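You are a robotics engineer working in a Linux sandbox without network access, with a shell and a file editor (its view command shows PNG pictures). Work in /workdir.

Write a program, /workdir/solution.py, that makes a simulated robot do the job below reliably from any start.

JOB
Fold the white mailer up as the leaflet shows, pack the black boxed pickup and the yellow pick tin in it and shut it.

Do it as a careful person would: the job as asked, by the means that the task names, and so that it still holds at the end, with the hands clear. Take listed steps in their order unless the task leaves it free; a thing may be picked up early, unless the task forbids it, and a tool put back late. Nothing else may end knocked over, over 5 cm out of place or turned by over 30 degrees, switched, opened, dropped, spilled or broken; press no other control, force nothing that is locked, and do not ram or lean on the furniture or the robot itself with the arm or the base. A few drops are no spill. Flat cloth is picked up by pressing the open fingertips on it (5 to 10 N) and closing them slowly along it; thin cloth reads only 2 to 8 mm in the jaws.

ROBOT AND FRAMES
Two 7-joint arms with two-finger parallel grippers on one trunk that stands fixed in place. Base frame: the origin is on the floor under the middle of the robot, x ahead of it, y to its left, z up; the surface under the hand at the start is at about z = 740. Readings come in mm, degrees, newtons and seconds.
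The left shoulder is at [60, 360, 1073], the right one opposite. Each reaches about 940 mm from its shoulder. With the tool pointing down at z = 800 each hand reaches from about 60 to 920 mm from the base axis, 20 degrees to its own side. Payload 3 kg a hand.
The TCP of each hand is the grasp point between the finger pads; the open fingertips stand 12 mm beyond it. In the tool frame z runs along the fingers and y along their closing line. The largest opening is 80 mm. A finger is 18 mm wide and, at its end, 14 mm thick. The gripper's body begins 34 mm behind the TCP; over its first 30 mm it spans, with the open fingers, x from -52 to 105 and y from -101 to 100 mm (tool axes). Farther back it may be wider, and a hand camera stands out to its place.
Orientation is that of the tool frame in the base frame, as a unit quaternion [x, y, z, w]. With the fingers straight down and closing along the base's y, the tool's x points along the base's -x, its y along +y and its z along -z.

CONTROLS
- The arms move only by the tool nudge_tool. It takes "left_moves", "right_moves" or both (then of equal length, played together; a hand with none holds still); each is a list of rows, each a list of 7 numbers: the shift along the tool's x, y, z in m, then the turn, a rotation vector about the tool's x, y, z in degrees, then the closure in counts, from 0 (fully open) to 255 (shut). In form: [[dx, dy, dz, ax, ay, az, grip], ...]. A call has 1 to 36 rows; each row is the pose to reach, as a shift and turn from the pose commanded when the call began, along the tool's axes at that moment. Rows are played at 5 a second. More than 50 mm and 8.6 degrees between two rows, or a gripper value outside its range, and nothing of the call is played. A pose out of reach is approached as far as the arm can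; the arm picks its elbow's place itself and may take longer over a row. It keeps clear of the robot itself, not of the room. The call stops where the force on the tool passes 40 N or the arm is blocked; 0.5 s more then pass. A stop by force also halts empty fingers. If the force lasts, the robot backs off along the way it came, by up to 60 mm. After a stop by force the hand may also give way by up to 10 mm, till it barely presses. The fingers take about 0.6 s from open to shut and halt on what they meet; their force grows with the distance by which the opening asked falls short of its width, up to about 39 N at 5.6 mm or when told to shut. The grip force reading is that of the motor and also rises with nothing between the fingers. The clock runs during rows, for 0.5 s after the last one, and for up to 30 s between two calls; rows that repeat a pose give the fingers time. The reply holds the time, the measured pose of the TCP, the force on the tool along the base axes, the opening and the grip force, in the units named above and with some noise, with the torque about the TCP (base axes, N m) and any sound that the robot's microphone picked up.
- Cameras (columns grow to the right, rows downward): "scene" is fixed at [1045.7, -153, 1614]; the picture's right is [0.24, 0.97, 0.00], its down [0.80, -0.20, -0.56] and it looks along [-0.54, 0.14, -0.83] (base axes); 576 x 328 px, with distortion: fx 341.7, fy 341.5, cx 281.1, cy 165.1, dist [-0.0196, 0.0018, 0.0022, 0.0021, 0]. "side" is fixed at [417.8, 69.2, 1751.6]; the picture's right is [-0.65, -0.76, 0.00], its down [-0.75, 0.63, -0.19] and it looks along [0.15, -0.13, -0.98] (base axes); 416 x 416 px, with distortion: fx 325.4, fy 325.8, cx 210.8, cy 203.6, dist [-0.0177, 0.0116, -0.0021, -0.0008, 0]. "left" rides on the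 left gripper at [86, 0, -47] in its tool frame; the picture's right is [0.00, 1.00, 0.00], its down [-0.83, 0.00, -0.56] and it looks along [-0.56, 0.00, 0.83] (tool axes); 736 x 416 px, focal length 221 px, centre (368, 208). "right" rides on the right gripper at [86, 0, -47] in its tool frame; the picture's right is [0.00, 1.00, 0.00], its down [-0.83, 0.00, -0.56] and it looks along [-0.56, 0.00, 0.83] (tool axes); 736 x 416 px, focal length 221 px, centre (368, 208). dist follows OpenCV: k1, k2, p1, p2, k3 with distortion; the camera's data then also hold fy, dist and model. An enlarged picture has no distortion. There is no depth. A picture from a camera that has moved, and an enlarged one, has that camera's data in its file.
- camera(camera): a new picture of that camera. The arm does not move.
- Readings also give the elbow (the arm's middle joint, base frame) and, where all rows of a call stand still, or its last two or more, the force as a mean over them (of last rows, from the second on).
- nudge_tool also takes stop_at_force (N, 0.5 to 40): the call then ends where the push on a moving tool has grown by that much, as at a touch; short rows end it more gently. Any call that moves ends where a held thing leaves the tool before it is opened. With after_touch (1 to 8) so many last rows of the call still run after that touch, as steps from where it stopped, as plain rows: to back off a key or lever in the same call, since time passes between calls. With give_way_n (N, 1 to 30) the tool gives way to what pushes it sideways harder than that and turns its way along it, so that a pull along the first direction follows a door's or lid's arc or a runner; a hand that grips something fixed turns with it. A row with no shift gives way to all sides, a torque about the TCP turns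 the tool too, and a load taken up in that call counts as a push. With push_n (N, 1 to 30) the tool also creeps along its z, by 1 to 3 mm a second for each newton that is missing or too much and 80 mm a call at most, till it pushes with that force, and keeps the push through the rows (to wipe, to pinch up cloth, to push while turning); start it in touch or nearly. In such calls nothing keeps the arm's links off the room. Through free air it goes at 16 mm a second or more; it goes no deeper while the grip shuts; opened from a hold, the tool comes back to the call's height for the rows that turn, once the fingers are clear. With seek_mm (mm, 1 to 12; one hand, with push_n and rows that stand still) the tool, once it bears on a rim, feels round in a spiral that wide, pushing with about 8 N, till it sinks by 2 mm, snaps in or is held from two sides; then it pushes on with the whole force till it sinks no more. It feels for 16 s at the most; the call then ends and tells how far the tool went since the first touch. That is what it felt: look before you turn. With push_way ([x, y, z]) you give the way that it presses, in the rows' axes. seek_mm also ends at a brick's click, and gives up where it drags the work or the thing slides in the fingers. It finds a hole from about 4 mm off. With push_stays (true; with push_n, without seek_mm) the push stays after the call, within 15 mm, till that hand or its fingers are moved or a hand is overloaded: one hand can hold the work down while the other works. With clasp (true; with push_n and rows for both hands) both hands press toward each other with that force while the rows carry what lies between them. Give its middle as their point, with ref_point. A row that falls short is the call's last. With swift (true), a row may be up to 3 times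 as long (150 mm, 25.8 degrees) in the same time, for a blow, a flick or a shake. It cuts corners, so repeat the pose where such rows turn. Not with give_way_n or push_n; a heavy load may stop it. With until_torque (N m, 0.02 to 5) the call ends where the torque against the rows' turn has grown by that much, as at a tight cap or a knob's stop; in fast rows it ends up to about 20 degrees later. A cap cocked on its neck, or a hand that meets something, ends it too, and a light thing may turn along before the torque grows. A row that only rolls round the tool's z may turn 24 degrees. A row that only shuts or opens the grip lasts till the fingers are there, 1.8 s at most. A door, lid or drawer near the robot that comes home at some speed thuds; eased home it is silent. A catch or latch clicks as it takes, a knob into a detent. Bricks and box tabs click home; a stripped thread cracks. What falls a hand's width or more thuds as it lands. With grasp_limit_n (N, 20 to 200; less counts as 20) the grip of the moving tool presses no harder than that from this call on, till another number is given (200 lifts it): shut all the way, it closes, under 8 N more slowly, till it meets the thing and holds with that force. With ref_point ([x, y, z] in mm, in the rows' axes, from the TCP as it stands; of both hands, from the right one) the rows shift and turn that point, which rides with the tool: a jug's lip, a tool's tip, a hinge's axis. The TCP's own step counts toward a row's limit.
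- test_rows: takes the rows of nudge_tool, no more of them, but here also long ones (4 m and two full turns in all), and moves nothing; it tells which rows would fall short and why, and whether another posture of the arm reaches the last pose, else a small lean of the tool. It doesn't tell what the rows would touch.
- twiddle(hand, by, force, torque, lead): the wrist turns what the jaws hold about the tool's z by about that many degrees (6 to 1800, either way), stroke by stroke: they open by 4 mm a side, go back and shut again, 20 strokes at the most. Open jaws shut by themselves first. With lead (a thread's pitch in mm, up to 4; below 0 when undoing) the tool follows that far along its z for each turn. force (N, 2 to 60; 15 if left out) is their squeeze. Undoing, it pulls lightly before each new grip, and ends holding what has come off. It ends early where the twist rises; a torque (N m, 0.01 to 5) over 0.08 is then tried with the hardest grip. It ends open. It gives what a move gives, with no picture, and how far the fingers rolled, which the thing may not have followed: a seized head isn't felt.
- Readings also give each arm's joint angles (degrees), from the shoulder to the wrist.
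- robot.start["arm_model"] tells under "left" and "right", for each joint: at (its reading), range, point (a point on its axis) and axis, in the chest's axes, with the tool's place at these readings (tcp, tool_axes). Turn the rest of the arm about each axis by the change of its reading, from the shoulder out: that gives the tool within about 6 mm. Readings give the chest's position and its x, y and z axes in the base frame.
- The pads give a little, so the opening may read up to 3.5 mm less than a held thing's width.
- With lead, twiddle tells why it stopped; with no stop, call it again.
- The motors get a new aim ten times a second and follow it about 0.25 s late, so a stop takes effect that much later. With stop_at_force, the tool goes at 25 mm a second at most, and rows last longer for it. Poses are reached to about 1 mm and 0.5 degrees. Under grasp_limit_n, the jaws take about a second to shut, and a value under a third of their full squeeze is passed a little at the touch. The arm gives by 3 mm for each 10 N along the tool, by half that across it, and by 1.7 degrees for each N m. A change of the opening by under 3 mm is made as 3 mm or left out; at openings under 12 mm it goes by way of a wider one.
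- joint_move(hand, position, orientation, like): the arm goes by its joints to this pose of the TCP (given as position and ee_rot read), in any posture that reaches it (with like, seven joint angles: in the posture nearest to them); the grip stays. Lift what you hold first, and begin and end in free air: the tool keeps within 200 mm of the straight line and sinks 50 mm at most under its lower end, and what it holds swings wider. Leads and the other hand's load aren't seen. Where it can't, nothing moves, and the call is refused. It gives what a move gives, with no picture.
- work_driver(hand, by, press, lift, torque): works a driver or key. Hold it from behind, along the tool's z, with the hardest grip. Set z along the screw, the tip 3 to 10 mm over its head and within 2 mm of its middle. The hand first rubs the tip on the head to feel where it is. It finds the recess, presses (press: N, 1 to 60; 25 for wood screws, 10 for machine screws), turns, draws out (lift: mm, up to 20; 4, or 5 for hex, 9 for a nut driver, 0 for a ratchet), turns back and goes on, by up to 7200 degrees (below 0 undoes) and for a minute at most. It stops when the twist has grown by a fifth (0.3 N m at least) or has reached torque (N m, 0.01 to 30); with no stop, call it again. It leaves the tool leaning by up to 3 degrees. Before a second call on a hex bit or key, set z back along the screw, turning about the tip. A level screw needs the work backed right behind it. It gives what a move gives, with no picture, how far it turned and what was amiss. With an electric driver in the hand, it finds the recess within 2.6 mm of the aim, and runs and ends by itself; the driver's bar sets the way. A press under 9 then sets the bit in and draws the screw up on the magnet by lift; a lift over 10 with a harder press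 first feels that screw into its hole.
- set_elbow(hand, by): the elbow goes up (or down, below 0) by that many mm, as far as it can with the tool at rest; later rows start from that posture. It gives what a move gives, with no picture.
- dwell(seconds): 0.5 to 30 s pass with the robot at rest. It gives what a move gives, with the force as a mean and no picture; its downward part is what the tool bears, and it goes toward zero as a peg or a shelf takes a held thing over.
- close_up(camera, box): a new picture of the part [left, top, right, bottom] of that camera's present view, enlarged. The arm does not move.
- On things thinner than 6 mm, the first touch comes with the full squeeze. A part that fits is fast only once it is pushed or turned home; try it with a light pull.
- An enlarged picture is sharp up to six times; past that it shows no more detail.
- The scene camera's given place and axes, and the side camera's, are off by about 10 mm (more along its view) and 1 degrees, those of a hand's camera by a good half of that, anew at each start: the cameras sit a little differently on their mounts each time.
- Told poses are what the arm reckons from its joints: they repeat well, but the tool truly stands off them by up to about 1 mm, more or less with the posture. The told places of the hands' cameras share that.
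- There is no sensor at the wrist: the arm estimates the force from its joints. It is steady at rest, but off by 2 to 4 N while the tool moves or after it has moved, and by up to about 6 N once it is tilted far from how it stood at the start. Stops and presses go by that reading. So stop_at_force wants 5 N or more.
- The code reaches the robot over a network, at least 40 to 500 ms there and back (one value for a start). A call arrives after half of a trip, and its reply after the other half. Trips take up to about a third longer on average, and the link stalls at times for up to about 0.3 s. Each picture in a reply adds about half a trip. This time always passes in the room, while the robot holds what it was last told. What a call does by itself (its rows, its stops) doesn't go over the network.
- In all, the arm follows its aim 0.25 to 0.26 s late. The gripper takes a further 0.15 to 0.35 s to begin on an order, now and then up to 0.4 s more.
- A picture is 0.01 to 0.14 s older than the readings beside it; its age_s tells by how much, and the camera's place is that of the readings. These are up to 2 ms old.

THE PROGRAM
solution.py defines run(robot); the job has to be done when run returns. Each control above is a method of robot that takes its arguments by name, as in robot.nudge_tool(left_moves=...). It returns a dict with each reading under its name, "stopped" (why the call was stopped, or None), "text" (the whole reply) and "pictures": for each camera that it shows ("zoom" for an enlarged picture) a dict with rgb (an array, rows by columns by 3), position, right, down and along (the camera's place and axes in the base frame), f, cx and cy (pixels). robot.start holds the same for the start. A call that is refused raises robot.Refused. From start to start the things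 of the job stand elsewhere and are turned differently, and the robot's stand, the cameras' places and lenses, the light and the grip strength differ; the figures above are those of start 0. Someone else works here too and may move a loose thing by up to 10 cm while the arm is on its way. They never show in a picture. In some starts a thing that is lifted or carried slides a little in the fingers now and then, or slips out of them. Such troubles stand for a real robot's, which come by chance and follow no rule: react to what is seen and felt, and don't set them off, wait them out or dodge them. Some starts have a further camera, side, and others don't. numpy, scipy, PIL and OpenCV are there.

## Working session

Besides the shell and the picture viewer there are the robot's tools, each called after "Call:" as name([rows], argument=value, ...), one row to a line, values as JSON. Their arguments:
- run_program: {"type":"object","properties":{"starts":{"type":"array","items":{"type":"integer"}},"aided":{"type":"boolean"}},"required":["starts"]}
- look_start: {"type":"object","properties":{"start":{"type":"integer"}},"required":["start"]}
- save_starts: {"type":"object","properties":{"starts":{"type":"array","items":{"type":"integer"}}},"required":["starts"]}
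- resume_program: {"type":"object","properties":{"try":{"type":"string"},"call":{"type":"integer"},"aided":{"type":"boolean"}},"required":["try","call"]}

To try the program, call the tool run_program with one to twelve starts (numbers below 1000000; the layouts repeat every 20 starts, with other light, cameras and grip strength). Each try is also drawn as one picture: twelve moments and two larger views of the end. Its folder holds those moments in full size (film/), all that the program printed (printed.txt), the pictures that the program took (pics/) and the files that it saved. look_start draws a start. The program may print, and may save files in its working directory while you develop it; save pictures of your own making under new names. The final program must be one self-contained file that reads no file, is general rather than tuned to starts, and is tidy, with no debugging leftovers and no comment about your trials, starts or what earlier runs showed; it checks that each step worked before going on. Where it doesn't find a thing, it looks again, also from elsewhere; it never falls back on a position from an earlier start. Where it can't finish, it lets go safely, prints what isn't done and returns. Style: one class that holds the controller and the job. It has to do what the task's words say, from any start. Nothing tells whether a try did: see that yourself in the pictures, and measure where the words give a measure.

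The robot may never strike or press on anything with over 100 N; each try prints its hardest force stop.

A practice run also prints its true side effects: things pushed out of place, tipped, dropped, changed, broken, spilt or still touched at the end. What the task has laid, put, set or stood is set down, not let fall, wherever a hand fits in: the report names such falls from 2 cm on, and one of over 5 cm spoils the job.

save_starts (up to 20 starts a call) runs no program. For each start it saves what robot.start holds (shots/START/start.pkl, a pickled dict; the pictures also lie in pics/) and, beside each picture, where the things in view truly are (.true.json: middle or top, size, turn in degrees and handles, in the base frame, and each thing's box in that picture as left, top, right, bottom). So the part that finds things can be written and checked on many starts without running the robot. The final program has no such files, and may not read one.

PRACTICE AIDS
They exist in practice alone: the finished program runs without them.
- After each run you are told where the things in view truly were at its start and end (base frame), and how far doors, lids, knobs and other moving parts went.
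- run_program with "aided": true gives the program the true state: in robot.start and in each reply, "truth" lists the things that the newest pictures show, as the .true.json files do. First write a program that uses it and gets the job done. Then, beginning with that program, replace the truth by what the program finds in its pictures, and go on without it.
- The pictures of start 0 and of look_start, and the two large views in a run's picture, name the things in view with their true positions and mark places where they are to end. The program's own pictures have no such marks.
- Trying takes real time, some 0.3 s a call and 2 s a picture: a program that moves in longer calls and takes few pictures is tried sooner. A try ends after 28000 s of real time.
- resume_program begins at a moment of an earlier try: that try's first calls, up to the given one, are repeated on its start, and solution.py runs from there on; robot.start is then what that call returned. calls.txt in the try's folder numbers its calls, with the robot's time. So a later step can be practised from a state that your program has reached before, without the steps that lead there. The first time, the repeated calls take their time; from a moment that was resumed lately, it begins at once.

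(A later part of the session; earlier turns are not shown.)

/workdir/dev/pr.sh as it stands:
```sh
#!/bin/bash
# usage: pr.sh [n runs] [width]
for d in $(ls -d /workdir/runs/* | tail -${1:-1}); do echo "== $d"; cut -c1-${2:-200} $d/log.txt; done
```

```bash
cd /workdir && cat dev/lib.py
```

```text
import numpy as np, cv2, time, pickle
from scipy.spatial.transform import Rotation as Rot
from scipy.optimize import least_squares
np.set_printoptions(precision=1,suppress=True,linewidth=160)
DRY=False; UP=np.array([0,0,1.]); TH=2.7; I=np.interp
H=('left','right'); OTHER={'left':'right','right':'left'}; SIDE={'left':-1,'right':1}; HANDOF={-1:'left',1:'right'}
def V(u,v,w=0): return np.array([u,v,w],float)
def unit(v): return np.asarray(v,float)/np.linalg.norm(v)
def cross(a,b): return np.array([a[1]*b[2]-a[2]*b[1],a[2]*b[0]-a[0]*b[2],a[0]*b[1]-a[1]*b[0]])
def sin(a): return np.sin(np.radians(a))
def cos(a): return np.cos(np.radians(a))
def rot(ax,deg): return cv2.Rodrigues(unit(ax)*np.radians(deg))[0]
def rotvec(R): return Rot.from_matrix(R).as_rotvec(degrees=True)
def lean(toward,deg): return rot(cross(UP,toward),deg)
def aim(x): return np.column_stack([unit(x),cross(-UP,unit(x)),-UP])
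def counts(width): return float(np.clip(255*(1-width/80),0,255))
def corner(R,d,width=0):
    "point of the fingertips (tool axes) that leads along d"
    k=R.T@d; return np.array([8.7*np.clip(k[0]*30,-1,1),(13.5+width/2)*np.clip(k[1]*30,-1,1),11.6])
class Arm:
    def __init__(s,side):
        s.side=side; y=360.*side
        s.pt=np.array([[60,y,1073],[60,y,1073],[60,y,1389],[142.5,y,1389],[60,y,1773],[60,y,1773],[-28,y,1880.]])
        s.ax=np.array([[0,0,-side],[0,1,0]]*3+[[0,0,-side]],float)
        s.tcp=np.array([-28,y,1980.]); s.rng=np.array([[-164,164],[-99,99],[-164,164],[6,174],[-164,164],[-33,179],[-209,119.]])
        L=np.linspace
        s.balls=[(3,L([142.5,y,1389],[60,y,1480],3),60),(4,L([60,y,1480],[60,y,1560],3),55),(4,L([60,y-side*60,1600],[60,y-side*85,1773],6),45),
                 (5,L([60,y,1773],[-28,y,1773],3),52),(5,L([-28,y,1735],[-28,y,1800],2),45),(6,L([-28,y,1830],[-28,y,1870],2),45)]
        s.rad=np.concatenate([[r]*len(p) for i,p,r in s.balls]); s.fore=np.concatenate([[i<5]*len(p) for i,p,r in s.balls])
    def fk(s,q,balls=False):
        R=np.eye(3); t=np.zeros(3); P=[]; A=[]; T=[]
        for pt,ax,a in zip(s.pt,s.ax,np.radians(q)):
            Ri=cv2.Rodrigues(ax*a)[0]; P.append(R@pt+t); A.append(R@ax); t=t+R@(pt-Ri@pt); R=R@Ri; T.append((R,t))
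        if balls: return R@s.tcp+t,R,np.vstack([p@T[i][0].T+T[i][1] for i,p,r in s.balls])
        return R@s.tcp+t,R,np.array(P),np.array(A)
    def swivel(s,P):
        d=unit(P[4]-P[0]); e=P[3]-P[0]; up=unit(UP-d*d[2]); out=cross(up,d)*s.side
        return np.degrees(np.arctan2(e@out,e@up))
    def step(s,q,p1,R1):
        for _ in range(3):
            p,R,P,A=s.fk(q); J=np.vstack([np.cross(A,p-P).T/1000,A.T*0.3])
            e=np.r_[(p1-p)/1000,0.3*cv2.Rodrigues(R1@R.T)[0].ravel()]
            if np.abs(e).max()<2e-4: break
            q=q+np.degrees(J.T@np.linalg.solve(J@J.T+1e-5*np.eye(6),e))
        return q
    def slack(s,q): return np.minimum(q-s.rng[:,0],s.rng[:,1]-q).min()
    def postures(s,p,R):
        "postures that reach a pose, from elbow up to elbow far out"
        az=np.degrees(np.arctan2(p[1]-s.pt[0,1],p[0]-60)); out=[]
        x0=s.pt[0]+V(500*cos(az),500*sin(az),-200); q=np.array([-az*s.side,20,0,125,0,35,0.]); a=s.fk(q)[:2]
        psi=np.degrees(np.arctan2(-R[1,0],-R[0,0])); q[6]=((psi-az)*s.side+225)%360-225; a=s.fk(q)[:2]
        for x in blend(a,(p,R),between(a,(p,R),80,20)): q=s.step(q,*x)
        q0=s.step(q,p,R)
        if np.linalg.norm(s.fk(q0)[0]-p)>2: return []
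        for way in(1,-1):
            q=q0; prev=None
            for i in range(26):
                x,_,P,A=s.fk(q); sw=s.swivel(P); k=q.copy(); k[6]=(k[6]+225)%360-225
                if not -30<sw<80 and i: break
                if s.slack(k)>3 and -30<sw<80 and (not out or min(np.abs(k-o).max() for o,_ in out)>9): out.append((k,sw))
                n=np.linalg.svd(np.vstack([np.cross(A,x-P).T/1000,A.T]))[2][-1]
                n*=np.sign(n@prev) if prev is not None else way*np.sign(n[0]); prev=n; q=s.step(q+14*n,p,R)
        return out
    def ik(s,p,R,swivel=10,margin=4):
        def f(q):
            x,Q,P,_=s.fk(q)
            return np.r_[x-p,4*rotvec(Q@R.T),0.03*(s.swivel(P)-swivel)]
        lo,hi=s.rng[:,0]+margin,s.rng[:,1]-margin
        az=np.degrees(np.arctan2(p[1]-s.pt[0,1],p[0]-60)); psi=np.degrees(np.arctan2(-R[1,0],-R[0,0]))
        q7=((psi-az)*s.side+225)%360-225; best=None
        for j5,j7 in((0,q7),(-50,q7+50),(50,q7-50),(-50,q7+410),(50,q7-410)):
            q=np.array([-az*s.side-swivel,25,swivel,135,j5,35,j7])
            r=least_squares(f,np.clip(q,lo+1,hi-1),bounds=(lo,hi),max_nfev=40,xtol=1e-4,ftol=1e-4)
            e=np.linalg.norm(r.fun[:6]); c=e*20+abs(r.fun[6])/0.03+0.3*abs(r.x[4])+2*np.maximum(0,25-np.minimum(r.x-lo,hi-r.x)).sum()
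            if best is None or c<best[0]: best=(c,r.x,e)
            if c<25: break
        return best[1:]
ARM={'left':Arm(1),'right':Arm(-1)}
HAND=np.array([[-20,20,-103,103,-100,-34],[-32,32,-100,100,-112,-85],[-53,-20,-18,18,-82,-42],[72,112,-15,15,-82,-46],[20,72,-10,10,-95,-70],[-40,40,-40,40,-260,-100],[-25,25,40,90,-155,-115]],float)
def boxes(width):
    w=width/2
    return np.vstack([HAND,[[-10,10,w,w+22,-34,-10],[-10,10,-w-22,-w,-34,-10],[-8.7,8.7,w,w+13.5,-10,11.6],[-8.7,8.7,-w-13.5,-w,-10,11.6]]])
_pts={}
def boxpts(width):
    if round(width) not in _pts:
        out=[]
        for b in boxes(round(width)):
            g=np.stack(np.meshgrid(*[np.linspace(b[2*i],b[2*i+1],max(2,int((b[2*i+1]-b[2*i])/16)+1)) for i in range(3)],indexing='ij'),-1).reshape(-1,3)
            out.append(g[(np.isclose(g,b[::2])|np.isclose(g,b[1::2])).sum(1)>=2])
        _pts[round(width)]=np.vstack(out)
    return _pts[round(width)]
def sdf(B,X):
    d=np.maximum(B[:,::2]-X[:,None],X[:,None]-B[:,1::2])
    return (np.linalg.norm(np.maximum(d,0),axis=2)+np.minimum(d.max(2),0)).min(1)
def gaps(q,width):
    "hand to hand, forearm to the other arm"
    F={h:ARM[h].fk(q[h],True) for h in H}; hh=fa=200
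    if np.linalg.norm(F['left'][0]-F['right'][0])>520: return hh,fa
    for h in H:
        o=OTHER[h]; p,R,S=F[h]; po,Ro,So=F[o]; A=ARM[h]
        hh=min(hh,sdf(boxes(width[o]),(boxpts(width[h])@R.T+p-po)@Ro).min())
        fa=min(fa,(sdf(HAND[:5],(S[A.fore]-po)@Ro)-A.rad[A.fore]).min()+10,(np.linalg.norm(S[A.fore][:,None]-So,axis=2)-A.rad[A.fore][:,None]-A.rad).min())
    return hh,fa
def follow(h,poses):
    "each posture at the first pose, carried through the others"
    A=ARM[h]; out=[]
    for q,sw in A.postures(*poses[0][:2]):
        qs=[q]; ok=True
        for a,b in zip(poses,poses[1:]):
            for x in blend(a,b,between(a,b,60,15)): q=A.step(q,*x)
            qs.append(q); ok&=np.linalg.norm(A.fk(q)[0]-b[0])<2
        if ok: out.append((min(A.slack(k) for k in qs),sw,qs,[A.fk(k,True) for k in qs]))
    return out
def fore(a,b):
    A=ARM['left']; m=999
    for (p,R,S),(po,Ro,So) in((a,b),(b,a)):
        m=min(m,(sdf(HAND[:5],(S[A.fore]-po)@Ro)-A.rad[A.fore]).min()+10,(np.linalg.norm(S[A.fore][:,None]-So,axis=2)-A.rad[A.fore][:,None]-A.rad).min())
    return m
def rate(option,others):
    slack,sw,qs,F=option; gap=min(fore(x,others[i if len(others)==len(F) else -1]) for i,x in enumerate(F))
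    return min(gap-25,3*(slack-4),45)-0.1*abs(sw-20)
def mirror(poly,su=1,sv=1): return [(su*u,sv*v) for u,v in poly]
def both(half): return half+mirror(half[::-1],-1)
def bothv(half): return half+mirror(half[::-1],1,-1)
EAR=[(85,57),(130.5,57),(134.5,61),(134.5,96),(110,109),(85,111)]
PANELS={'base':(None,0,V(0,0),both([(88,-54),(88,54)])),
 'FW':('base',54,V(0,-1),both([(0,-102),(7.4,-105.1),(10.5,-112.5),(85.2,-112.5),(85.2,-54)])),
 'BW':('base',54,V(0,1),both([(85.2,54),(85.2,113)])),
 'lid':('BW',113,V(0,1),both([(77.4,113),(77.4,217)])),
 'TF':('lid',217,V(0,1),both([(72.3,217),(72.3,245),(69,257.5),(59.8,266.7),(47.3,270)]))}
for sg,c in((-1,'L'),(1,'R')):
    e=V(sg,0)
    PANELS.update({c+'FE':('FW',85,e,mirror(EAR,sg,-1)),c+'BE':('BW',85,e,mirror(EAR,sg)),
     c+'LW':('lid',77.4,e,mirror([(77.4,114),(88,116),(100,125),(110,135),(126.5,158),(126.5,193),(77.4,210)],sg)),
     c+'OW':('base',88,e,mirror(bothv([(88,55.3),(147.3,55.3)]),sg)),c+'WT':(c+'OW',147.3,e,mirror(bothv([(147.3,51.3),(154.3,51.3)]),sg)),
     c+'IW':(c+'WT',154.3,e,mirror(bothv([(154.3,51.3),(210.7,48.3)]),sg))})
def frames(angle):
    T={'base':(np.eye(3),np.zeros(3))}
    for k,(par,d,e,poly) in PANELS.items():
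        if par: R,t=T[par]; M=rot(cross(e,UP),angle.get(k,0)); o=d*e+UP*TH/2; T[k]=(R@M,t+R@(o-M@o))
    return T
def fill(poly,step=9):
    P=np.array(poly,float); out=[np.linspace(a,b,int(np.linalg.norm(b-a)/step*1.5)+2)[:-1] for a,b in zip(P,np.roll(P,-1,0))]
    g=np.stack(np.meshgrid(*[np.arange(P[:,i].min()+step/2,P[:,i].max(),step*1.5) for i in(0,1)]),-1).reshape(-1,2)
    out.append(g[[cv2.pointPolygonTest(P.astype(np.float32),tuple(x),False)>0 for x in g]].reshape(-1,2))
    X=np.vstack(out); return np.c_[X,np.full(len(X),TH/2)]
DOTS={k:fill(v[3]) for k,v in PANELS.items()}
def cloud(angle,skip=()):
    T=frames(angle); return np.vstack([DOTS[k]@T[k][0].T+T[k][1] for k in PANELS if k not in skip])
def between(a,b,step=45,astep=8):
    rv=rotvec(a[1].T@b[1]); return int(max(1,np.ceil(np.linalg.norm(b[0]-a[0])/step-1e-6),np.ceil(np.linalg.norm(rv)/astep-1e-6)))
def blend(a,b,n):
    rv=np.radians(rotvec(a[1].T@b[1]))
    return [(a[0]+(b[0]-a[0])*f,a[1]@cv2.Rodrigues(rv*f)[0]) for f in (n if isinstance(n,list) else np.arange(1,n+1)/n)]
class Rig:
    soft=False; stops=0
    def __init__(s,robot):
        s.r=robot; s.T={}; s.angle={}; s.take(robot.start)
        if 'left_position' not in s.last: s.take(robot.dwell(seconds=0.5))
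        s.cmd={h:s.pose(h) for h in H}; s.grip={h:counts(s.last[h+'_width']) if s.last[h+'_width']>4 else 255 for h in H}; s.held=set()
    def take(s,r):
        s.last={**getattr(s,'last',{}),**r}
        if r.get('truth'): s.pivots={}
        for t in r.get('truth',[]):
            k=t['name'].replace('white mailer ',''); s.T[k]=t
            if 'now' in t: k=''.join(w[0] for w in k.split()).upper() if k!='lid' else k; s.angle[k]=t['now']; s.pivots[k]=t['pivot']
        return r
    def pose(s,h): return np.array(s.last[h+'_position'],float),Rot.from_quat(s.last[h+'_ee_rot']).as_matrix()
    def F(s,h): return np.array(s.last[h+'_force'])
    def Q(s,h): return np.array(s.last[h+'_joint angles'],float)
    def q(s,h): return '%s sw=%.0f'%(s.Q(h).round(),ARM[h].swivel(ARM[h].fk(s.Q(h))[2]))
    def width(s): return {h:80*(1-s.grip[h]/255) for h in H}
    def an(s): return ' '.join('%s=%.0f'%(k,v) if abs(v)>10 else '%s=%.1f'%(k,v) for k,v in sorted(s.angle.items()) if abs(v)>0.45)
    def play(s,step=45,astep=8,left=None,right=None,**kw):
        W={h:w for h,w in(('left',left),('right',right)) if w}; P={h:[] for h in W}; at={h:s.cmd[h] for h in W}
        for i in range(len(next(iter(W.values())))):
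            to={h:(np.array(w[i][0],float),at[h][1] if w[i][1] is None else w[i][1]) for h,w in W.items()}
            n=max(between(at[h],to[h],step,astep) for h in W)
            for h,w in W.items():
                if len(w[i])>2 and w[i][2] is not None: s.grip[h]=w[i][2]
            F=list(np.arange(1,n+1)/n)
            for h in W:
                z0,z1=[(boxpts(s.width()[h])@R[2]).min()+p[2]-740 for p,R in(at[h],to[h])]
                if z1<60 and z0-z1>6:
                    F=[0]
                    while F[-1]<1: F.append(min(1,F[-1]+min(1/n,max(6,0.4*(z0+(z1-z0)*F[-1]-20))/(z0-z1))))
                    F=F[1:]
            for h in W: P[h]+=[(*x,s.grip[h]) for x in blend(at[h],to[h],F)]
            at=to
        low=min((boxpts(s.width()[h])@R[2]).min()+p[2] for h in P for p,R,g in P[h])-740
        if low<(-14 if step<=3 or 'push_n' in kw else min(0.5,min((boxpts(s.width()[h])@s.cmd[h][1][2]).min()+s.cmd[h][0][2]-743 for h in P))): raise RuntimeError('too low %.1f'%low)
        N=len(P[h]); k=again=0; q={h:s.Q(h) for h in H}; worst=np.array([200.,200,200])
        for i in range(N):
            for h in P: q[h]=ARM[h].step(q[h],*P[h][i][:2])
            if i%2==0 or i==N-1: worst=np.minimum(worst,[*gaps(q,s.width()),min(ARM[h].slack(q[h]) for h in P)])
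        if (worst<[-1,25,3]).any(): print('TIGHT hands %.0f forearm %.0f joints %.0f'%tuple(worst),*[(h,s.Rb.T@(P[h][-1][0]-s.c)) for h in P])
        if worst[0]<-3 and not DRY: raise RuntimeError('hands would collide')
        while k<N:
            args={}; m=min(36,N-k)
            for h in P:
                for j in range(m):
                    if np.linalg.norm(rotvec(s.cmd[h][1].T@P[h][k+j][1]))>150: m=j; break
            for h in P:
                p0,R0=s.cmd[h]
                args[h+'_moves']=[[*map(float,R0.T@(p-p0)/1000),*map(float,rotvec(R0.T@R)),g] for p,R,g in P[h][k:k+m]]
            s.take(s.r.nudge_tool(**args,**kw)); k+=m
            short=[l for l in s.last['text'].split('\n') if 'out of reach' in l]
            if short: print('SHORT',short[0][-90:],s.q('left'),s.q('right')); raise RuntimeError('short')
            why=s.last['stopped']
            if why and 'left the tool' in why and again<4:
                print('left-tool',why[:30]); again+=1; k-=m-min(m-1,max(0,int(why.split('row')[1].split()[0])-1))
                for h in P: s.cmd[h]=s.pose(h)
                continue
            if why and 'as much as was asked' not in why:
                s.soft or print('STOP',why[:110])
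                s.stops+=1
                if not kw.get('stop_at_force') and not s.soft: raise RuntimeError('stop')
            for h in P: s.cmd[h]=s.pose(h) if why or 'push_n' in kw else P[h][k-1][:2]
            if why: break
        return s.last
    def mv(s,h,way,**kw): return s.play(**{h:way},**kw)
    def pic(s,name,cam,box=None):
        if DRY: return
        r=s.take(s.r.close_up(camera=cam,box=box) if box else s.r.camera(camera=cam))
        pic=r['pictures']['zoom' if box else cam]
        if name: cv2.imwrite(name+'.png',pic['rgb'][:,:,::-1])
        return pic
    def zoom(s,name,cam='scene',at=V(0,20,50),half=170):
        if DRY: return
        p=s.pic(None,cam); d=s.c+s.Rb@at-p['position']; z=d@p['along']; x,y,r=p['cx']+p['f']*(d@p['right'])/z,p['cy']+p['f']*(d@p['down'])/z,p['f']*half/z
        hh,ww=p['rgb'].shape[:2]
        return s.pic(name,cam,[int(max(0,x-r*1.3)),int(max(0,y-r)),int(min(ww,x+r*1.3)),int(min(hh,y+r))])
    def setbox(s):
        if DRY and hasattr(s,'c'): return
        t=s.T['white mailer']; i=s.T.get('inside'); s.c=np.array([*t['centre'][:2],740.]); s.Rb=rot(UP,t['yaw'])
        T=frames(s.angle); A=[V(0,0)]; B=[s.c]
        for k,p in s.pivots.items():
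            par,d,e,_=PANELS[k]
            if k[1:]!='LW': A.append(T[par][0]@(d*e+V(0,{'FE':-83.5,'BE':83.5}.get(k[1:],0),TH/2))+T[par][1]); B.append(p)
        if len(A)>5 and not t['tilt']:
            A=np.array(A)@[1,1j,0]; B=np.array(B)@[1,1j,0]; z=np.vdot(A-A.mean(),B-B.mean()); z/=abs(z); c=B.mean()-z*A.mean()
            s.c=V(c.real,c.imag,740); s.Rb=rot(UP,np.degrees(np.angle(z)))
    def W(s,pt,R,off=(0,0,11.6),grip=None):
        R=s.Rb@R; return (s.c+s.Rb@np.asarray(pt,float)-R@np.array(off,float),R,grip)
    def loc(s,h,off=(0,0,11.6)):
        p,R=s.pose(h); return s.Rb.T@(p+R@np.array(off,float)-s.c)
    def log(s,t,h,off=(0,0,11.6)):
        if DRY: return
        m=s.T['white mailer']; o=OTHER[h]
        print(t,s.loc(h,off),'F',s.Rb.T@s.F(h),s.an(),'| H%.0f'%s.F(o)[2],'| d',(s.Rb.T@(np.array(m['centre'])-s.c)).round(),m['yaw'],m['tilt'] or '')
    def loose(s):
        out=[np.zeros((0,3))]
        for k,a,b in(('black boxed pickup',44,20),('yellow pick tin',22,22)):
            if k in s.T: out.append(np.array([V(x,y,9) for x in np.linspace(-a,a,8) for y in np.linspace(-b,b,5)])@rot(UP,s.T[k]['yaw']).T+s.T[k]['centre'])
        return np.vstack(out)
    def station(s,h): return np.array([min(s.c[0]+150,620),s.c[1]-300*SIDE[h],860.])
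    def route(s,h,q,width,away,back=False):
        "a clear way from posture q to the station; with back, one that also leads back to q"
        A=ARM[h]; p,R=A.fk(q)[:2]; st=s.station(h); X=cloud(s.angle)@s.Rb.T+s.c; X=np.vstack([X[X[:,2]>748],s.loose()]); B=boxes(width)
        Q={OTHER[h]:s.Q(OTHER[h])}; W={**s.width(),h:width}; best=None; a=p+s.Rb@away
        for rise in(90,45,150,230,300):
            for side in(V(0,0),V(0,-SIDE[h]*120),V(max(0,st[0]-a[0]),0),s.Rb@V(SIDE[h]*120,0),s.Rb@V(SIDE[h]*80,-80),s.Rb@V(SIDE[h]*200,0),s.Rb@V(SIDE[h]*300,0)):
                b=np.array([a[0],a[1],max(a[2],740+rise)]); c=b+side
                way=[a,b,c,np.array([st[0],st[1],max(c[2],st[2])]),st]; k=q; cost=0
                path=[z for x,y in zip([p]+way,way) for z,_ in blend((x,R),(y,R),between((x,R),(y,R),30))]
                for z in path:
                    k=Q[h]=A.step(k,z,R); hh,fa=gaps(Q,W); far=np.clip(np.linalg.norm(z-p)/60,0,1)
                    card=sdf(B,(X-z)@R).min() if len(X) and z[2]<1000 else 99
                    cost=max(cost,far*-min(hh-10*far,fa-30,2*(A.slack(k)-4),card-8*far+2))
                    if best and cost>=best[0]: break
                else:
                    for e in(-1.5,1.5)*back:
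                        j=k+e*np.array([1,0,-1,0,0,0,0])
                        for z in path[::-1]+[p]: j=A.step(j,z,R)
                        cost=max(cost,np.abs(j-q).max()-8)
                    if best is None or cost<best[0]: best=(cost,way,k)
                if best[0]<=0.5: return best
        if not back: print('ROUTE',h,'%.0f'%best[0],s.Rb.T@(p-s.c))
        return best
    def park(s,h,away=V(0,0)):
        if h in s.held: s.let(h)
        score,way,q=s.route(h,s.Q(h),s.width()[h],away); s.mv(h,[(x,None) for x in way])
    def enter(s,h,poses,**kw): return s.choose([(h,poses)],**kw)
    def choose(s,ways,away=V(0,0),partner=()):
        "bring a hand to the first pose of one of the ways, in a posture that suits the rest and what the other hand does meanwhile"
        options=[]; jobs={}; L=s.loose()
        if len(L) and max(min(sdf(boxes(80*(1-x[2]/255)),(L-x[0])@x[1]).min() for x in poses) for h,poses in ways)<4: raise RuntimeError('item in the way')
        for i,(h,poses) in enumerate(ways):
            o=OTHER[h]
            if partner and o not in jobs: jobs[o]=[follow(o,x) for x in partner]
            for a in follow(h,poses):
                if partner: mark=min(max([rate(x,a[3][-1:]) for x in job],default=-99) for job in jobs[o])+0.3*min(3*(a[0]-4),45)-0.1*abs(a[1]-20)
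                else: mark=rate(a,[ARM[o].fk(s.Q(o),True)])
                options.append((mark-0.01*abs(poses[0][0][1]+200*SIDE[h]),i,a))
        if not options: raise RuntimeError('no posture')
        best=None
        for mark,i,a in sorted(options,key=lambda x:-x[0])[:6]:
            if best and mark<best[0]: break
            h,poses=ways[i]; cost,way,q=s.route(h,a[2][0],80*(1-poses[0][2]/255),away,True)
            if best is None or mark-3*cost>best[0]: best=(mark-3*cost,i,a,way,q)
        mark,i,a,way,q=best; h,poses=ways[i]; p,R,g=poses[0]; print('enter',i,h,'mark %.0f slack %.0f sw %.0f'%(mark,a[0],a[1]))
        s.take(s.r.joint_move(hand=h,position=[float(x) for x in way[-1]],orientation=[float(x) for x in Rot.from_matrix(R).as_quat()],like=[float(x) for x in q]))
        s.cmd[h]=(way[-1],R); s.mv(h,[(x,R,g) for x in way[-2::-1]+[p]])
        if np.abs(s.Q(h)-a[2][0]).max()>8: print('POSTURE',s.Q(h).round(),a[2][0].round())
        return i
    def home(s):
        for h in H:
            p,R=s.cmd[h]
            if p[2]>950: s.mv(h,[(s.station(h)+UP*(p[2]-860),R),(s.station(h),R)])
            else: s.park(h)
    def hold(s,h,n=15,rows=3,way=-UP):
        R=s.cmd[h][1]
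        s.take(s.r.nudge_tool(**{h+'_moves':[[0,0,0,0,0,0,s.grip[h]]]*rows},push_n=n,push_stays=True,push_way=[float(x) for x in R.T@unit(way)]))
        s.cmd[h]=s.pose(h); s.held.add(h)
    def let(s,h,up=14):
        p,R=s.cmd[h]; s.mv(h,[(p+up*UP,R)]*3,step=5); s.cmd[h]=s.pose(h); s.held.discard(h)
def print(*a):
    with open('log.txt','a') as f: f.write(' '.join(str(x) for x in a)+'\n')
```

```bash
cd /workdir && cat dev/ops.py; cat dev/mk.sh dev/p.sh; tail -60 solution.py
```

```text
class O(Rig):
    probe=()
    def press(s,h,pt,R,width,n=13,enter=True,**kw):
        off=V(0,0,11.6); g=counts(width)
        if enter: s.enter(h,[s.W(pt+10*UP,R,off,g)],**kw)
        else: s.mv(h,[s.W(pt+10*UP,R,off,g)])
        s.mv(h,[s.W(pt-2*UP,R,off,g)],step=1.4,stop_at_force=6)
        s.hold(h,n); s.log('press',h,off)
    def things(s):
        return [(np.array([*s.T[k]['centre'][:2],740.]),rot(UP,s.T[k]['yaw']),np.array(d)) for k,d in(('black boxed pickup',[[-44,44,-20,20,-9,9.]]),('yellow pick tin',[[-23,23,-23,23,-9,9.]])) if k in s.T]
    def drag(s,way,n=8):
        "slide the blank through poses (middle, turn), a hand on each side flap"
        P={}
        for h in H:
            g=SIDE[h]; ways=[(h,[(c+Rb@V(170*g,0,TH+11.6+8*(i==0)),Rb@aim(x),255) for i,(c,Rb) in enumerate(way)]) for x in(V(g,0),V(0,1),V(0,-1))]
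            P[h]=ways[s.choose(ways)][1]
            s.mv(h,[(P[h][0][0]-10*UP,*P[h][0][1:])],step=1.4,stop_at_force=5)
            dz=(s.pose(h)[0][2]-P[h][1][0][2])*UP; P[h]=[(p+dz,R,g) for p,R,g in P[h][1:]+P[h][-1:]]
        s.play(**P,step=6,astep=3,push_n=n)
        s.c,s.Rb=way[-1]; s.log('drag',h)
        s.play(**{h:[(s.cmd[h][0]+14*UP,None)]*3 for h in H},step=5)
        for h in H: s.cmd[h]=s.pose(h); s.park(h)
    def square(s,dx=0):
        X=cloud({}); yaw0=np.degrees(np.arctan2(s.Rb[1,0],s.Rb[0,0])); near=(X@s.Rb.T)[:,0].min()+s.c[0]; far=(X@s.Rb.T)[:,0].max()+s.c[0]; best=None
        for y in np.arange(-200,121,10.):
            for bend in(1,0.5,2):
                way=[]; gap=[]
                for t in np.linspace(0,1,7):
                    R=rot(UP,yaw0+(-90-yaw0)*t); Y=X@R.T
                    c=V(min(near+dx*t-Y[:,0].min(),far+max(dx,0)*t-Y[:,0].max()),s.c[1]+(y-s.c[1])*t**bend,740); way.append((c,R))
                    gap.append(min([sdf(B,(Y+c-p)@Q).min() for p,Q,B in s.things()],default=99))
                mark=min(min(gap[1:])+30,gap[-1],60)-0.1*abs(y+20)-0.02*abs(y-s.c[1])-abs(bend-1)
                if best is None or mark>best[0]: best=(mark,way,gap)
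        print('square',best[1][-1][0],np.array(best[2]).round(),'near %.0f far %.0f'%(near,far))
        s.drag(best[1])
    def curl(s,key,o,e,L,turn,d=12,press=21,want=5):
        "one finger holds the card at the crease through o, the other raises the flap of length L"
        L=L*cos(s.angle.get(key,0)); W1=L+d-13; W0=W1+10; W2=W1-3.8; off=lambda w:V(0,-sg*(w/2+13.5),11.6); a0=-np.degrees(2.3/W1); a1=a0+1.7*press*W1/2000
        T=lambda pt,phi,w,g=None:s.W(pt+13.5*sin(max(0,-phi))*UP,lean(-e,phi)@aim(sg*cross(UP,e)),off(w),counts(g or w))
        P0=o-(d+5.5)*e+TH*UP; ways=[]
        for sg in(1,-1): ways+=[(h,[T(P0+8*UP,0,W0),T(P0,turn,W0)]) for h in H]
        i=s.choose(ways); h=ways[i][0]; sg=(1,-1)[i//2]; s.soft=True
        for attempt in range(6):
            P=P0.copy(); s.mv(h,[T(P+8*UP,0,W0)]*2); f0=s.F(h)[2]; n0=s.stops; a=4
            s.mv(h,[T(P-2*UP,0,W0)],step=1.4,stop_at_force=5)
            P[2]=s.loc(h,off(W0))[2]; P1=P+5*e
            s.mv(h,[T(P-1*UP,a0*.8,W0)]*2+[T(P-1*UP,a0*.8,W0,W1)]*5,step=2)
            s.mv(h,[T(P1-5*UP,a1,W1)]*3,step=1.5); P1=P1-5*np.clip(press/max(s.F(h)[2]-f0,1),0.8,2.2)*UP; P2=P1+1.9*e; w1=s.last[h+'_width']
            s.mv(h,[T(P1,a1,W1)]*2+[T(P1,a1,W1,W2)]*5,step=1.5); g=s.last[h+'_grip_force']; t='g%.0f dw%.1f F%.0f'%(g,w1-s.last[h+'_width'],s.F(h)[2]-f0)
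            if s.stops==n0 and (g>=7 or DRY):
                s.mv(h,[T(P2,2,W2)],astep=1.3)
                for x in s.probe:
                    if s.stops>n0: t+=' !'; break
                    s.mv(h,[T(P2,x,W2)],astep=2.5); F=s.Rb.T@s.F(h); t+=' %d:%.1f/%.0f/%.0f,%.0f/%.1f'%(x,s.angle.get(key,0),s.last[h+'_grip_force'],F@e,F[2],s.loc(h,V(0,sg*s.last[h+'_width']/2,11.6))[2]-P[2]+TH-L*sin(s.angle.get(key,0))); a=x*.45
                    if s.angle.get(key,0)<2: break
                if s.stops==n0 and not s.probe: s.mv(h,[T(P2,turn,W2)]*2,astep=2.5); s.wait(5); a=turn*.45; t+=' top %s g%.0f'%(s.an(),s.last[h+'_grip_force'])
            P2[2]=P[2]
            if s.stops==n0: s.mv(h,[T(P2-3*UP,a,W2)],step=2.5,astep=3)
            s.mv(h,[T(P2+3*UP,a,W2)]+[T(P2+3*UP,a,W2,W2+10)]*4+[T(P2+22*UP,a,W2,W2+10)],step=4,astep=3)
            s.look(); s.expect(**{key:s.angle.get(key,0)*.6+14}); print('curl',key,t,'stops',s.stops-n0,'rest',s.angle.get(key))
            if s.angle.get(key,0)>=want: break
        s.soft=False; s.park(h)
    def curls(s):
        s.curl('TF',V(0,217),V(0,1),53,26)
        s.curl('TF',V(0,217),V(0,1),53,28,12,17,18)
        for g,c in((-1,'L'),(1,'R')): s.curl(c+'IW',V(154.3*g,0),V(g,0),56.4,31,4.5,19); s.curl(c+'IW',V(154.3*g,0),V(g,0),56.4,28,4.5,17,17)
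    def arc(s,Q,n,o,R0,a,over,tilt=0,push=0):
        "shut fingers against the flap (crease through o, outward n, edge point Q) turned by a"
        M=rot(cross(n,UP),a); hinge=o+UP*TH/2; E=hinge+M@(Q-hinge); d=M@n
        R=lean(n,tilt)@R0; off=corner(R0,-n); half=8.7 if abs(off[0])>1 else 13.5
        f=-R[:,2]; out=I(a,[15,60],[1,0])*d-I(a,[15,60],[0,1])*(M@UP)
        pt=E-over*(f if a<90-tilt else d)-push*unit(out)
        pt=pt+f*max(0,2.2+2*half*sin(max(tilt,0))-pt[2])
        return s.W(pt,R,off,255)
    def sweep(s,h,f,stops,a0,L,off):
        for a in stops:
            s.mv(h,[f(x) for x in np.linspace(a0,a,int(abs(a-a0)*np.pi/180*L/(4 if a0<20 else 8))+2)[1:]]+[f(a)]*2); a0=a
            s.log('arc%d'%a,h,off)
    def look(s,cam='scene'):
        if DRY: return s.setbox()
        P={}
        for cam in('scene','left','right'): s.pic(None,cam); P.update(s.pivots)
        s.pivots=P; s.setbox()
    def wait(s,t): s.take(s.r.dwell(seconds=t))
    def clear(s,name,f,A,angles,skip):
        if not DRY: return
        out=[]
        for a in A:
            p,R,g=f(a); best=(99,''); T=frames({**s.angle,**angles(a)})
            for k in PANELS:
                X=((DOTS[k]@T[k][0].T+T[k][1])@s.Rb.T+s.c-p)@R; B=boxes(80*(1-g/255))
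                best=min(best,(sdf(B[:-4] if k in skip else B,X).min()-TH/2,k))
            out.append('%d:%.0f%s'%(a,*best))
        print('clear',name,*out)
    def expect(s,**a):
        if DRY: s.angle.update(a)
    def point(s,key,u,v,w=0): R,t=frames(s.angle)[key]; return R@V(u,v,w)+t
    def chain(b,key):
        "the tuck's edge and slope with the crease of key at a, the other creases strained by a push on that edge"
        k=np.array([11.8,11.8,10.8,10]); L=np.array([108,59,104,53.]); G=np.array([.2,.066,.1,.032]); rest=np.array([0]+[b.angle.get(x,0) for x in('BW','lid','TF')]); m=int(key=='BW')
        def f(a,load=1):
            th=rest.copy(); th[m]=a
            for _ in range(12):
                t=np.cumsum(th); z=np.r_[0,np.cumsum(L*np.exp(1j*np.radians(t)))]; mid=(z[1:]+z[:-1]).real/2
                weight=np.array([G[i:]@(mid[i:]-z[i].real) for i in range(4)])
                arm=(np.conj(z[-1]-z[:-1])*np.exp(1j*np.radians(max(165,t[-1]+75)))).imag
                M=arm*(k[m]*min(a-rest[m],14.4)*load+weight[m]*min(1,a-rest[m]))/arm[m]-weight*min(1,a-rest[m])
                th[m+1:]=(th+rest+np.clip(M/k,-9,14))[m+1:]/2
            return V(0,z[-1].real-54,z[-1].imag+TH/2),t[-1]
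        return f,rest[m]
    push=2.5
    def swing(b,key,u):
        at,a0=b.chain(key); n=V(0,1); R0=aim(-n); off=corner(R0,-n); over=at(a0)[0][2]-1.8
        def f(a,load=1,out=0):
            E,t=at(a,load); d=V(0,cos(t),sin(t)); o=I(t,[70,100],[over,max(over,22)])
            return b.W(E+V(u,0)-o*(UP if t<90 else d)+(out-I(E[2],[25,80,130],[b.push,0.5,-0.5] if key=='BW' else [b.push,2,2]))*n,R0,off,255)
        return f,a0,off
    def stroke(b,h,f,stops,a0,off,**kw):
        for a in stops:
            A=[a0]
            while A[-1]!=a: d=I(A[-1],[0,15,25],[0.35,0.8,2.5]); A.append(A[-1]+np.clip(a-A[-1],-d,d) if abs(a-A[-1])>d else a)
            b.mv(h,[f(x,**kw) for x in A[1:]]+[f(a,**kw)]*2); a0=a
            b.log('arc%d'%a,h,off)
    def front1(b,hh):
        b.look(); h=OTHER[hh]; g=SIDE[h]; f,a0,off=b.swing('FW',30*g); way=[f(0,out=8)]+[f(a) for a in(15,30,45)]
        b.press(hh,V(-35*g,-72,TH),aim(V(0,-1)),50,n=13,partner=[way])
        b.enter(h,way); b.mv(h,[f(0)]*3,step=2); b.log('in',h,off)
        b.stroke(h,f,[25,48],0,off); b.wait(6); b.stroke(h,f,[16],48,off,load=0,out=4); b.expect(FW=22)
        b.mv(h,[f(14,load=0,out=20)],step=8)
        b.park(h); b.park(hh)
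    def b2(b,g): return b.swing('BW',-30*g)[0]
    def f2(b,g):
        n=V(0,-1); o=V(0,-54); R0=aim(V(g,0)); Q=V(-62*g,-112.5)
        return lambda a,out=0:b.arc(Q,n,o,R0,a,I(a,[12,30,70,110,165],[11,12,9,11,12]),I(a,[12,25,45,90,130],[0,12,15,5,18]),2-out)
    def side_hold(b,hh):
        b.look(); g=SIDE[hh]; f=b.b2(-g); a0=b.angle.get('BW',0)
        b.press(hh,V(188*g,0,TH),aim(V(g,0)),68,n=15,partner=[[f(a) for a in(a0,70,100,140)],[b.f2(-g)(a) for a in(12,90,140)]])
    def back2(b,hh):
        h=OTHER[hh]; g=SIDE[h]; f,a0,off=b.swing('BW',-30*g)
        b.enter(h,[f(a0,out=8)]+[f(a) for a in(40,70,100,140)]); b.mv(h,[f(a0)]*3,step=2); b.log('in',h,off)
        b.stroke(h,f,[a0+25,138],a0,off)
        b.over(h,f)
    def over(b,h,back,top=146.5):
        g=SIDE[h]; n=V(0,1); R0=aim(-n); off=corner(R0,-n)
        def f(a,d,l=11): M,t=frames({'BW':a,'lid':l})['lid']; return b.W(M@V(-30*g,113+d,0)+t,R0,off,255)
        b.mv(h,[f(135,104,13),f(133,70),f(135,13,5)],step=8); b.log('slid',h,off)
        for a in(142,top): b.mv(h,[f(a,13,5+(a-135)/4)]*2,step=2); b.log('over%d'%a,h,off)
        b.wait(12); b.mv(h,[f(135,13,5),f(133,70),f(130,104,13)],step=8)
        b.stroke(h,back,[75],130,off,load=0,out=3); b.expect(BW=87,lid=6)
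        b.park(h,away=V(0,10,30)); b.look(); print(b.an())
    def front2(b,hh):
        h=OTHER[hh]; g=SIDE[h]; n=V(0,-1); off=corner(aim(V(g,0)),-n); f=b.f2(g); a0=b.angle['FW']; assert a0>12
        b.enter(h,[f(a0,7)]+[f(a) for a in(90,140)])
        b.mv(h,[f(a0)]*2,step=2); b.log('in',h,off)
        b.sweep(h,f,[48,152],a0,58,off); b.wait(12); b.sweep(h,f,[72],152,58,off); b.expect(FW=87)
        b.park(h,away=V(0,-10))
    def earpose(b,key):
        g=1 if key[0]=='R' else -1; e=1 if key[1]=='B' else -1; wall=key[1]+'W'; a0=b.angle[wall]
        def f(a,out=0):
            width=I(a,[0,40],[80,50]) if e>0 else 30; M,t=frames({wall:I(a,[0,30],[a0,85]) if e>0 else a0,key:a})[key]; d=M[:,2]
            if e>0:
                yaw=I(a,[5,85],[0,90]); x=V(g*cos(yaw),-sin(yaw)); R=lean(x,I(a,[0,25,70,130],[25,22,15,22]))@aim(x); sg=np.sign(R[:,1]@V(g,1))
                r=I(a,[0,10,85,145],[43,43,34,38]); w=I(a,[0,25],[28,31]); k=R.T@d; off=V(0,sg*(width/2+6.75),11.6); out+=8.7*abs(k[0])+6.75*abs(k[1])
            else:
                R=aim(V(0,-1)); sg=-g*np.sign(R[0,1]); w=28
                r=I(a,[0,10,80,90,145],[40,40,42,44,50]); off=V(-8.7,sg*width/2,11.6)
                if a>90: r-=17.4; off[0]=8.7
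                if a<0: out-=13.5*sin(a)
            return b.W(M@V(g*(85+r),e*(54+w))+t-d*out,R,off,counts(width))
        return f
    def ear(b,key,top=145):
        h=HANDOF[1 if key[0]=='R' else -1]; f=b.earpose(key); wall=key[1]+'W'; w0=b.angle[wall]; off=V(0,0,11.6); a0=int(min(0,b.angle.get(key,0)))
        b.clear(key,lambda a:f(a,10*(a==a0)),[a0,1,20,45,70,90,120,top],lambda a:{key:a,wall:w0},[key])
        b.enter(h,[f(a0,10)]+[f(a) for a in(45,90,top)],away=V(25*SIDE[h],0)); b.log('in',h)
        for a in(50,top): b.mv(h,[f(x) for x in np.linspace(a0,a,(a-a0)//5+2)]+[f(a)],step=5); a0=a; b.log('ear%d'%a,h)
        b.wait(8); b.mv(h,[f(x,2) for x in np.linspace(top,75,8)]); b.expect(**{key:86}); b.log('back',h)
        b.park(h,away=V(12*SIDE[h],-25*(key[1]=='B')))
    def ears(b,hh):
        c='R' if hh=='left' else 'L'; b.look(); b.ear(c+'BE'); b.look(); b.ear(c+'FE')
    def hold2(b,hh):
        b.look(); g=SIDE[hh]; c='R' if hh=='left' else 'L'
        b.press(hh,V(188*g,0,TH),aim(V(g,0)),68,n=14,partner=[[b.earpose(c+k)(a) for a in(0,45,90,145)] for k in('BE','FE')])
    def rollpose(b,g):
        c='R' if g>0 else 'L'; rest=np.array([b.angle.get(c+k,0) for k in('OW','WT','IW')]); R=aim(V(0,-1)); sg=-g*np.sign(R[0,1]); L=np.array([59.3,7,56.4])
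        def bends(a): return np.array([min(a,90),0,0])+np.r_[0,rest[1:]+np.array([8,7])*min(a/14,1)]*(1-max(a-90,0)/165)+np.array([0,90,90])*max(a-90,0)/165
        def at(a):
            t=np.cumsum(bends(a)); z=88+1.35j+(L*np.exp(1j*np.radians(t))).sum(); return V(g*z.real,-3,z.imag),t[-1]
        over=at(0)[0][2]-1.8
        def f(a,out=0):
            E,t=at(a); d=V(g*cos(t),0,sin(t)); n=V(-g*sin(t),0,cos(t)); o=I(t,[60,100,180,250],[over,20,24,14])
            pt=E-o*(UP if t<90 else d)-n*I(t,[60,90],[0,1.35])+V(g,0)*(out-I(E[2],[45,80],[2.3,0])*(t<90))
            width=I(a,[20,120],[12,80]); return b.W(pt+V(g,0)*6.75*I(t,[170,190],[1,-1]),R,V(0,sg*(width/2+6.75),11.6),counts(width))
        return f,lambda a:dict(zip((c+'OW',c+'WT',c+'IW'),bends(a))),V(0,sg*46.75,11.6)
    def roll(b,hh):
        h=OTHER[hh]; g=SIDE[h]; b.look(); f,angles,off=b.rollpose(g); way=[f(0,8)]+[f(a) for a in(45,90,170,255)]
        b.clear('roll',f,[0,45,90,130,170,210,255],angles,angles(0))
        N=lambda u,v,w=75:b.W(V(g*u,v,w),aim(V(0,-1)),grip=counts(12))
        b.enter(h,[N(178,125)]+way,away=V(g*60,0)); b.mv(h,[N(178,72),N(178,72),N(178,95)],step=6); b.log('nudge',h)
        b.mv(h,[N(245,95),N(245,-3),way[0]]); b.mv(h,[f(0)]*3,step=2); b.log('in',h,off); a0=0
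        for a in(14,90,170,210):
            b.mv(h,[f(x) for x in np.linspace(a0,a,(a-a0)//(1 if a<20 else 3)+1)[1:]]+[f(a)]); a0=a; b.log('roll%d'%a,h,off)
        R=b.Rb.T@f(0)[1]; u0=abs(b.loc(h)[0]); T=lambda width,w,u=85:b.W(V(g*u,-3,w),R,grip=counts(width))
        def st(t): b.log(t+' w%.1f g%.0f'%(b.last[h+'_width'],b.last[h+'_grip_force']),h); print('   ',[l for l in b.last['text'].split('\n') if 'lick' in l.lower() or 'sound' in l.lower() or 'heard' in l.lower()])
        b.mv(h,[T(w,z,I(w,[40,80],[85,u0])) for w,z in((70,32),(56,27),(44,22),(32,19),(22,18),(15,18),(15,18),(15,18))]); st('close')
        for z in(14,11,8): b.mv(h,[T(15,z)]*3,step=2); st('down')
        b.mv(h,[T(0,8)]*5); st('pinch')
        b.mv(h,[T(30,9)]*5); st('open')
        b.mv(h,[T(30,80)],step=10); b.expect(**angles(255)); st('up'); b.park(h)
    def pinch(b,hh):
        g=-SIDE[hh]; b.look(); c='R' if g>0 else 'L'; R=aim(V(-g,0)); v=-54-40*cos(b.angle['FW']); T=lambda v,w,width:b.W(V(-68*g,v,w),R,grip=counts(width))
        b.enter(hh,[T(v,75,36),T(v,36,36)],partner=[[b.rollpose(g)[0](a) for a in(0,45,90,170,255)],[b.earpose(c+'FE')(a) for a in(0,45,90,145)]]); b.mv(hh,[T(v,36,36),T(-55,36,36),T(-55,36,36)],step=10)
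        b.mv(hh,[T(-55,36,0)]*6); b.hold(hh,10); b.log('pinch %.1f'%b.last[hh+'_width'],hh); b.expect(FW=89)
    def unpinch(b,hh):
        b.mv(hh,[(*b.pose(hh),counts(30))]*5); b.mv(hh,[(b.pose(hh)[0]+45*UP,None)],step=10); b.cmd[hh]=b.pose(hh); b.held=set(); b.park(hh)
    def shift(b,x):
        b.look(); b.drag([(b.c,b.Rb),(V(x,b.c[1],740),rot(UP,-90))])
#!/bin/bash
cd /workdir; cat dev/lib.py dev/ops.py - > solution.py; python3 -m py_compile solution.py
#!/bin/bash
# last log without listed keys
sh /workdir/dev/pr.sh 1 ${2:-200} | grep -v '^enter' | sed -E "s/($1)=[^ ]* //g" | grep -v '^    \[\]'
                yaw=I(a,[5,85],[0,90]); x=V(g*cos(yaw),-sin(yaw)); R=lean(x,I(a,[0,25,70,130],[25,22,15,22]))@aim(x); sg=np.sign(R[:,1]@V(g,1))
                r=I(a,[0,10,85,145],[43,43,34,38]); w=I(a,[0,25],[28,31]); k=R.T@d; off=V(0,sg*(width/2+6.75),11.6); out+=8.7*abs(k[0])+6.75*abs(k[1])
            else:
                R=aim(V(0,-1)); sg=-g*np.sign(R[0,1]); w=28
                r=I(a,[0,10,80,90,145],[40,40,42,44,50]); off=V(-8.7,sg*width/2,11.6)
                if a>90: r-=17.4; off[0]=8.7
                if a<0: out-=13.5*sin(a)
            return b.W(M@V(g*(85+r),e*(54+w))+t-d*out,R,off,counts(width))
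        return f
    def ear(b,key,top=145):
        h=HANDOF[1 if key[0]=='R' else -1]; f=b.earpose(key); wall=key[1]+'W'; w0=b.angle[wall]; off=V(0,0,11.6); a0=int(min(0,b.angle.get(key,0)))
        b.clear(key,lambda a:f(a,10*(a==a0)),[a0,1,20,45,70,90,120,top],lambda a:{key:a,wall:w0},[key])
        b.enter(h,[f(a0,10)]+[f(a) for a in(45,90,top)],away=V(25*SIDE[h],0)); b.log('in',h)
        for a in(50,top): b.mv(h,[f(x) for x in np.linspace(a0,a,(a-a0)//5+2)]+[f(a)],step=5); a0=a; b.log('ear%d'%a,h)
        b.wait(8); b.mv(h,[f(x,2) for x in np.linspace(top,75,8)]); b.expect(**{key:86}); b.log('back',h)
        b.park(h,away=V(12*SIDE[h],-25*(key[1]=='B')))
    def ears(b,hh):
        c='R' if hh=='left' else 'L'; b.look(); b.ear(c+'BE'); b.look(); b.ear(c+'FE')
    def hold2(b,hh):
        b.look(); g=SIDE[hh]; c='R' if hh=='left' else 'L'
        b.press(hh,V(188*g,0,TH),aim(V(g,0)),68,n=14,partner=[[b.earpose(c+k)(a) for a in(0,45,90,145)] for k in('BE','FE')])
    def rollpose(b,g):
        c='R' if g>0 else 'L'; rest=np.array([b.angle.get(c+k,0) for k in('OW','WT','IW')]); R=aim(V(0,-1)); sg=-g*np.sign(R[0,1]); L=np.array([59.3,7,56.4])
        def bends(a): return np.array([min(a,90),0,0])+np.r_[0,rest[1:]+np.array([8,7])*min(a/14,1)]*(1-max(a-90,0)/165)+np.array([0,90,90])*max(a-90,0)/165
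        def at(a):
            t=np.cumsum(bends(a)); z=88+1.35j+(L*np.exp(1j*np.radians(t))).sum(); return V(g*z.real,-3,z.imag),t[-1]
        over=at(0)[0][2]-1.8
        def f(a,out=0):
            E,t=at(a); d=V(g*cos(t),0,sin(t)); n=V(-g*sin(t),0,cos(t)); o=I(t,[60,100,180,250],[over,20,24,14])
            pt=E-o*(UP if t<90 else d)-n*I(t,[60,90],[0,1.35])+V(g,0)*(out-I(E[2],[45,80],[2.3,0])*(t<90))
            width=I(a,[20,120],[12,80]); return b.W(pt+V(g,0)*6.75*I(t,[170,190],[1,-1]),R,V(0,sg*(width/2+6.75),11.6),counts(width))
        return f,lambda a:dict(zip((c+'OW',c+'WT',c+'IW'),bends(a))),V(0,sg*46.75,11.6)
    def roll(b,hh):
        h=OTHER[hh]; g=SIDE[h]; b.look(); f,angles,off=b.rollpose(g); way=[f(0,8)]+[f(a) for a in(45,90,170,255)]
        b.clear('roll',f,[0,45,90,130,170,210,255],angles,angles(0))
        N=lambda u,v,w=75:b.W(V(g*u,v,w),aim(V(0,-1)),grip=counts(12))
        b.enter(h,[N(178,125)]+way,away=V(g*60,0)); b.mv(h,[N(178,72),N(178,72),N(178,95)],step=6); b.log('nudge',h)
        b.mv(h,[N(245,95),N(245,-3),way[0]]); b.mv(h,[f(0)]*3,step=2); b.log('in',h,off); a0=0
        for a in(14,90,170,210):
            b.mv(h,[f(x) for x in np.linspace(a0,a,(a-a0)//(1 if a<20 else 3)+1)[1:]]+[f(a)]); a0=a; b.log('roll%d'%a,h,off)
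        R=b.Rb.T@f(0)[1]; u0=abs(b.loc(h)[0]); T=lambda width,w,u=85:b.W(V(g*u,-3,w),R,grip=counts(width))
        def st(t): b.log(t+' w%.1f g%.0f'%(b.last[h+'_width'],b.last[h+'_grip_force']),h); print('   ',[l for l in b.last['text'].split('\n') if 'lick' in l.lower() or 'sound' in l.lower() or 'heard' in l.lower()])
        b.mv(h,[T(w,z,I(w,[40,80],[85,u0])) for w,z in((70,32),(56,27),(44,22),(32,19),(22,18),(15,18),(15,18),(15,18))]); st('close')
        for z in(14,11,8): b.mv(h,[T(15,z)]*3,step=2); st('down')
        b.mv(h,[T(0,8)]*5); st('pinch')
        b.mv(h,[T(30,9)]*5); st('open')
        b.mv(h,[T(30,80)],step=10); b.expect(**angles(255)); st('up'); b.park(h)
    def pinch(b,hh):
        g=-SIDE[hh]; b.look(); c='R' if g>0 else 'L'; R=aim(V(-g,0)); v=-54-40*cos(b.angle['FW']); T=lambda v,w,width:b.W(V(-68*g,v,w),R,grip=counts(width))
        b.enter(hh,[T(v,75,36),T(v,36,36)],partner=[[b.rollpose(g)[0](a) for a in(0,45,90,170,255)],[b.earpose(c+'FE')(a) for a in(0,45,90,145)]]); b.mv(hh,[T(v,36,36),T(-55,36,36),T(-55,36,36)],step=10)
        b.mv(hh,[T(-55,36,0)]*6); b.hold(hh,10); b.log('pinch %.1f'%b.last[hh+'_width'],hh); b.expect(FW=89)
    def unpinch(b,hh):
        b.mv(hh,[(*b.pose(hh),counts(30))]*5); b.mv(hh,[(b.pose(hh)[0]+45*UP,None)],step=10); b.cmd[hh]=b.pose(hh); b.held=set(); b.park(hh)
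    def shift(b,x):
        b.look(); b.drag([(b.c,b.Rb),(V(x,b.c[1],740),rot(UP,-90))])
def run(robot):
    b=O(robot); b.look(); b.home(); b.square(-22); b.look(); b.curls(); L,R=H
    def ear(k): b.look(); b.ear(k)
    for f,x in((b.front1,L),(b.side_hold,L),(b.back2,L),(b.park,L),(b.shift,465),(b.side_hold,L),(b.front2,L),(ear,'RBE'),(b.park,L),(b.pinch,L),(ear,'RFE'),(b.unpinch,L),(b.hold2,R),(ear,'LBE'),(b.park,R),(b.pinch,R),(ear,'LFE'),(b.roll,R),(b.unpinch,R),(b.pinch,L),(b.roll,L),(b.unpinch,L)): print('#',f.__name__,x,b.last['time']); f(x)
    b.look(); print(b.an()); b.zoom('end',half=130)
```

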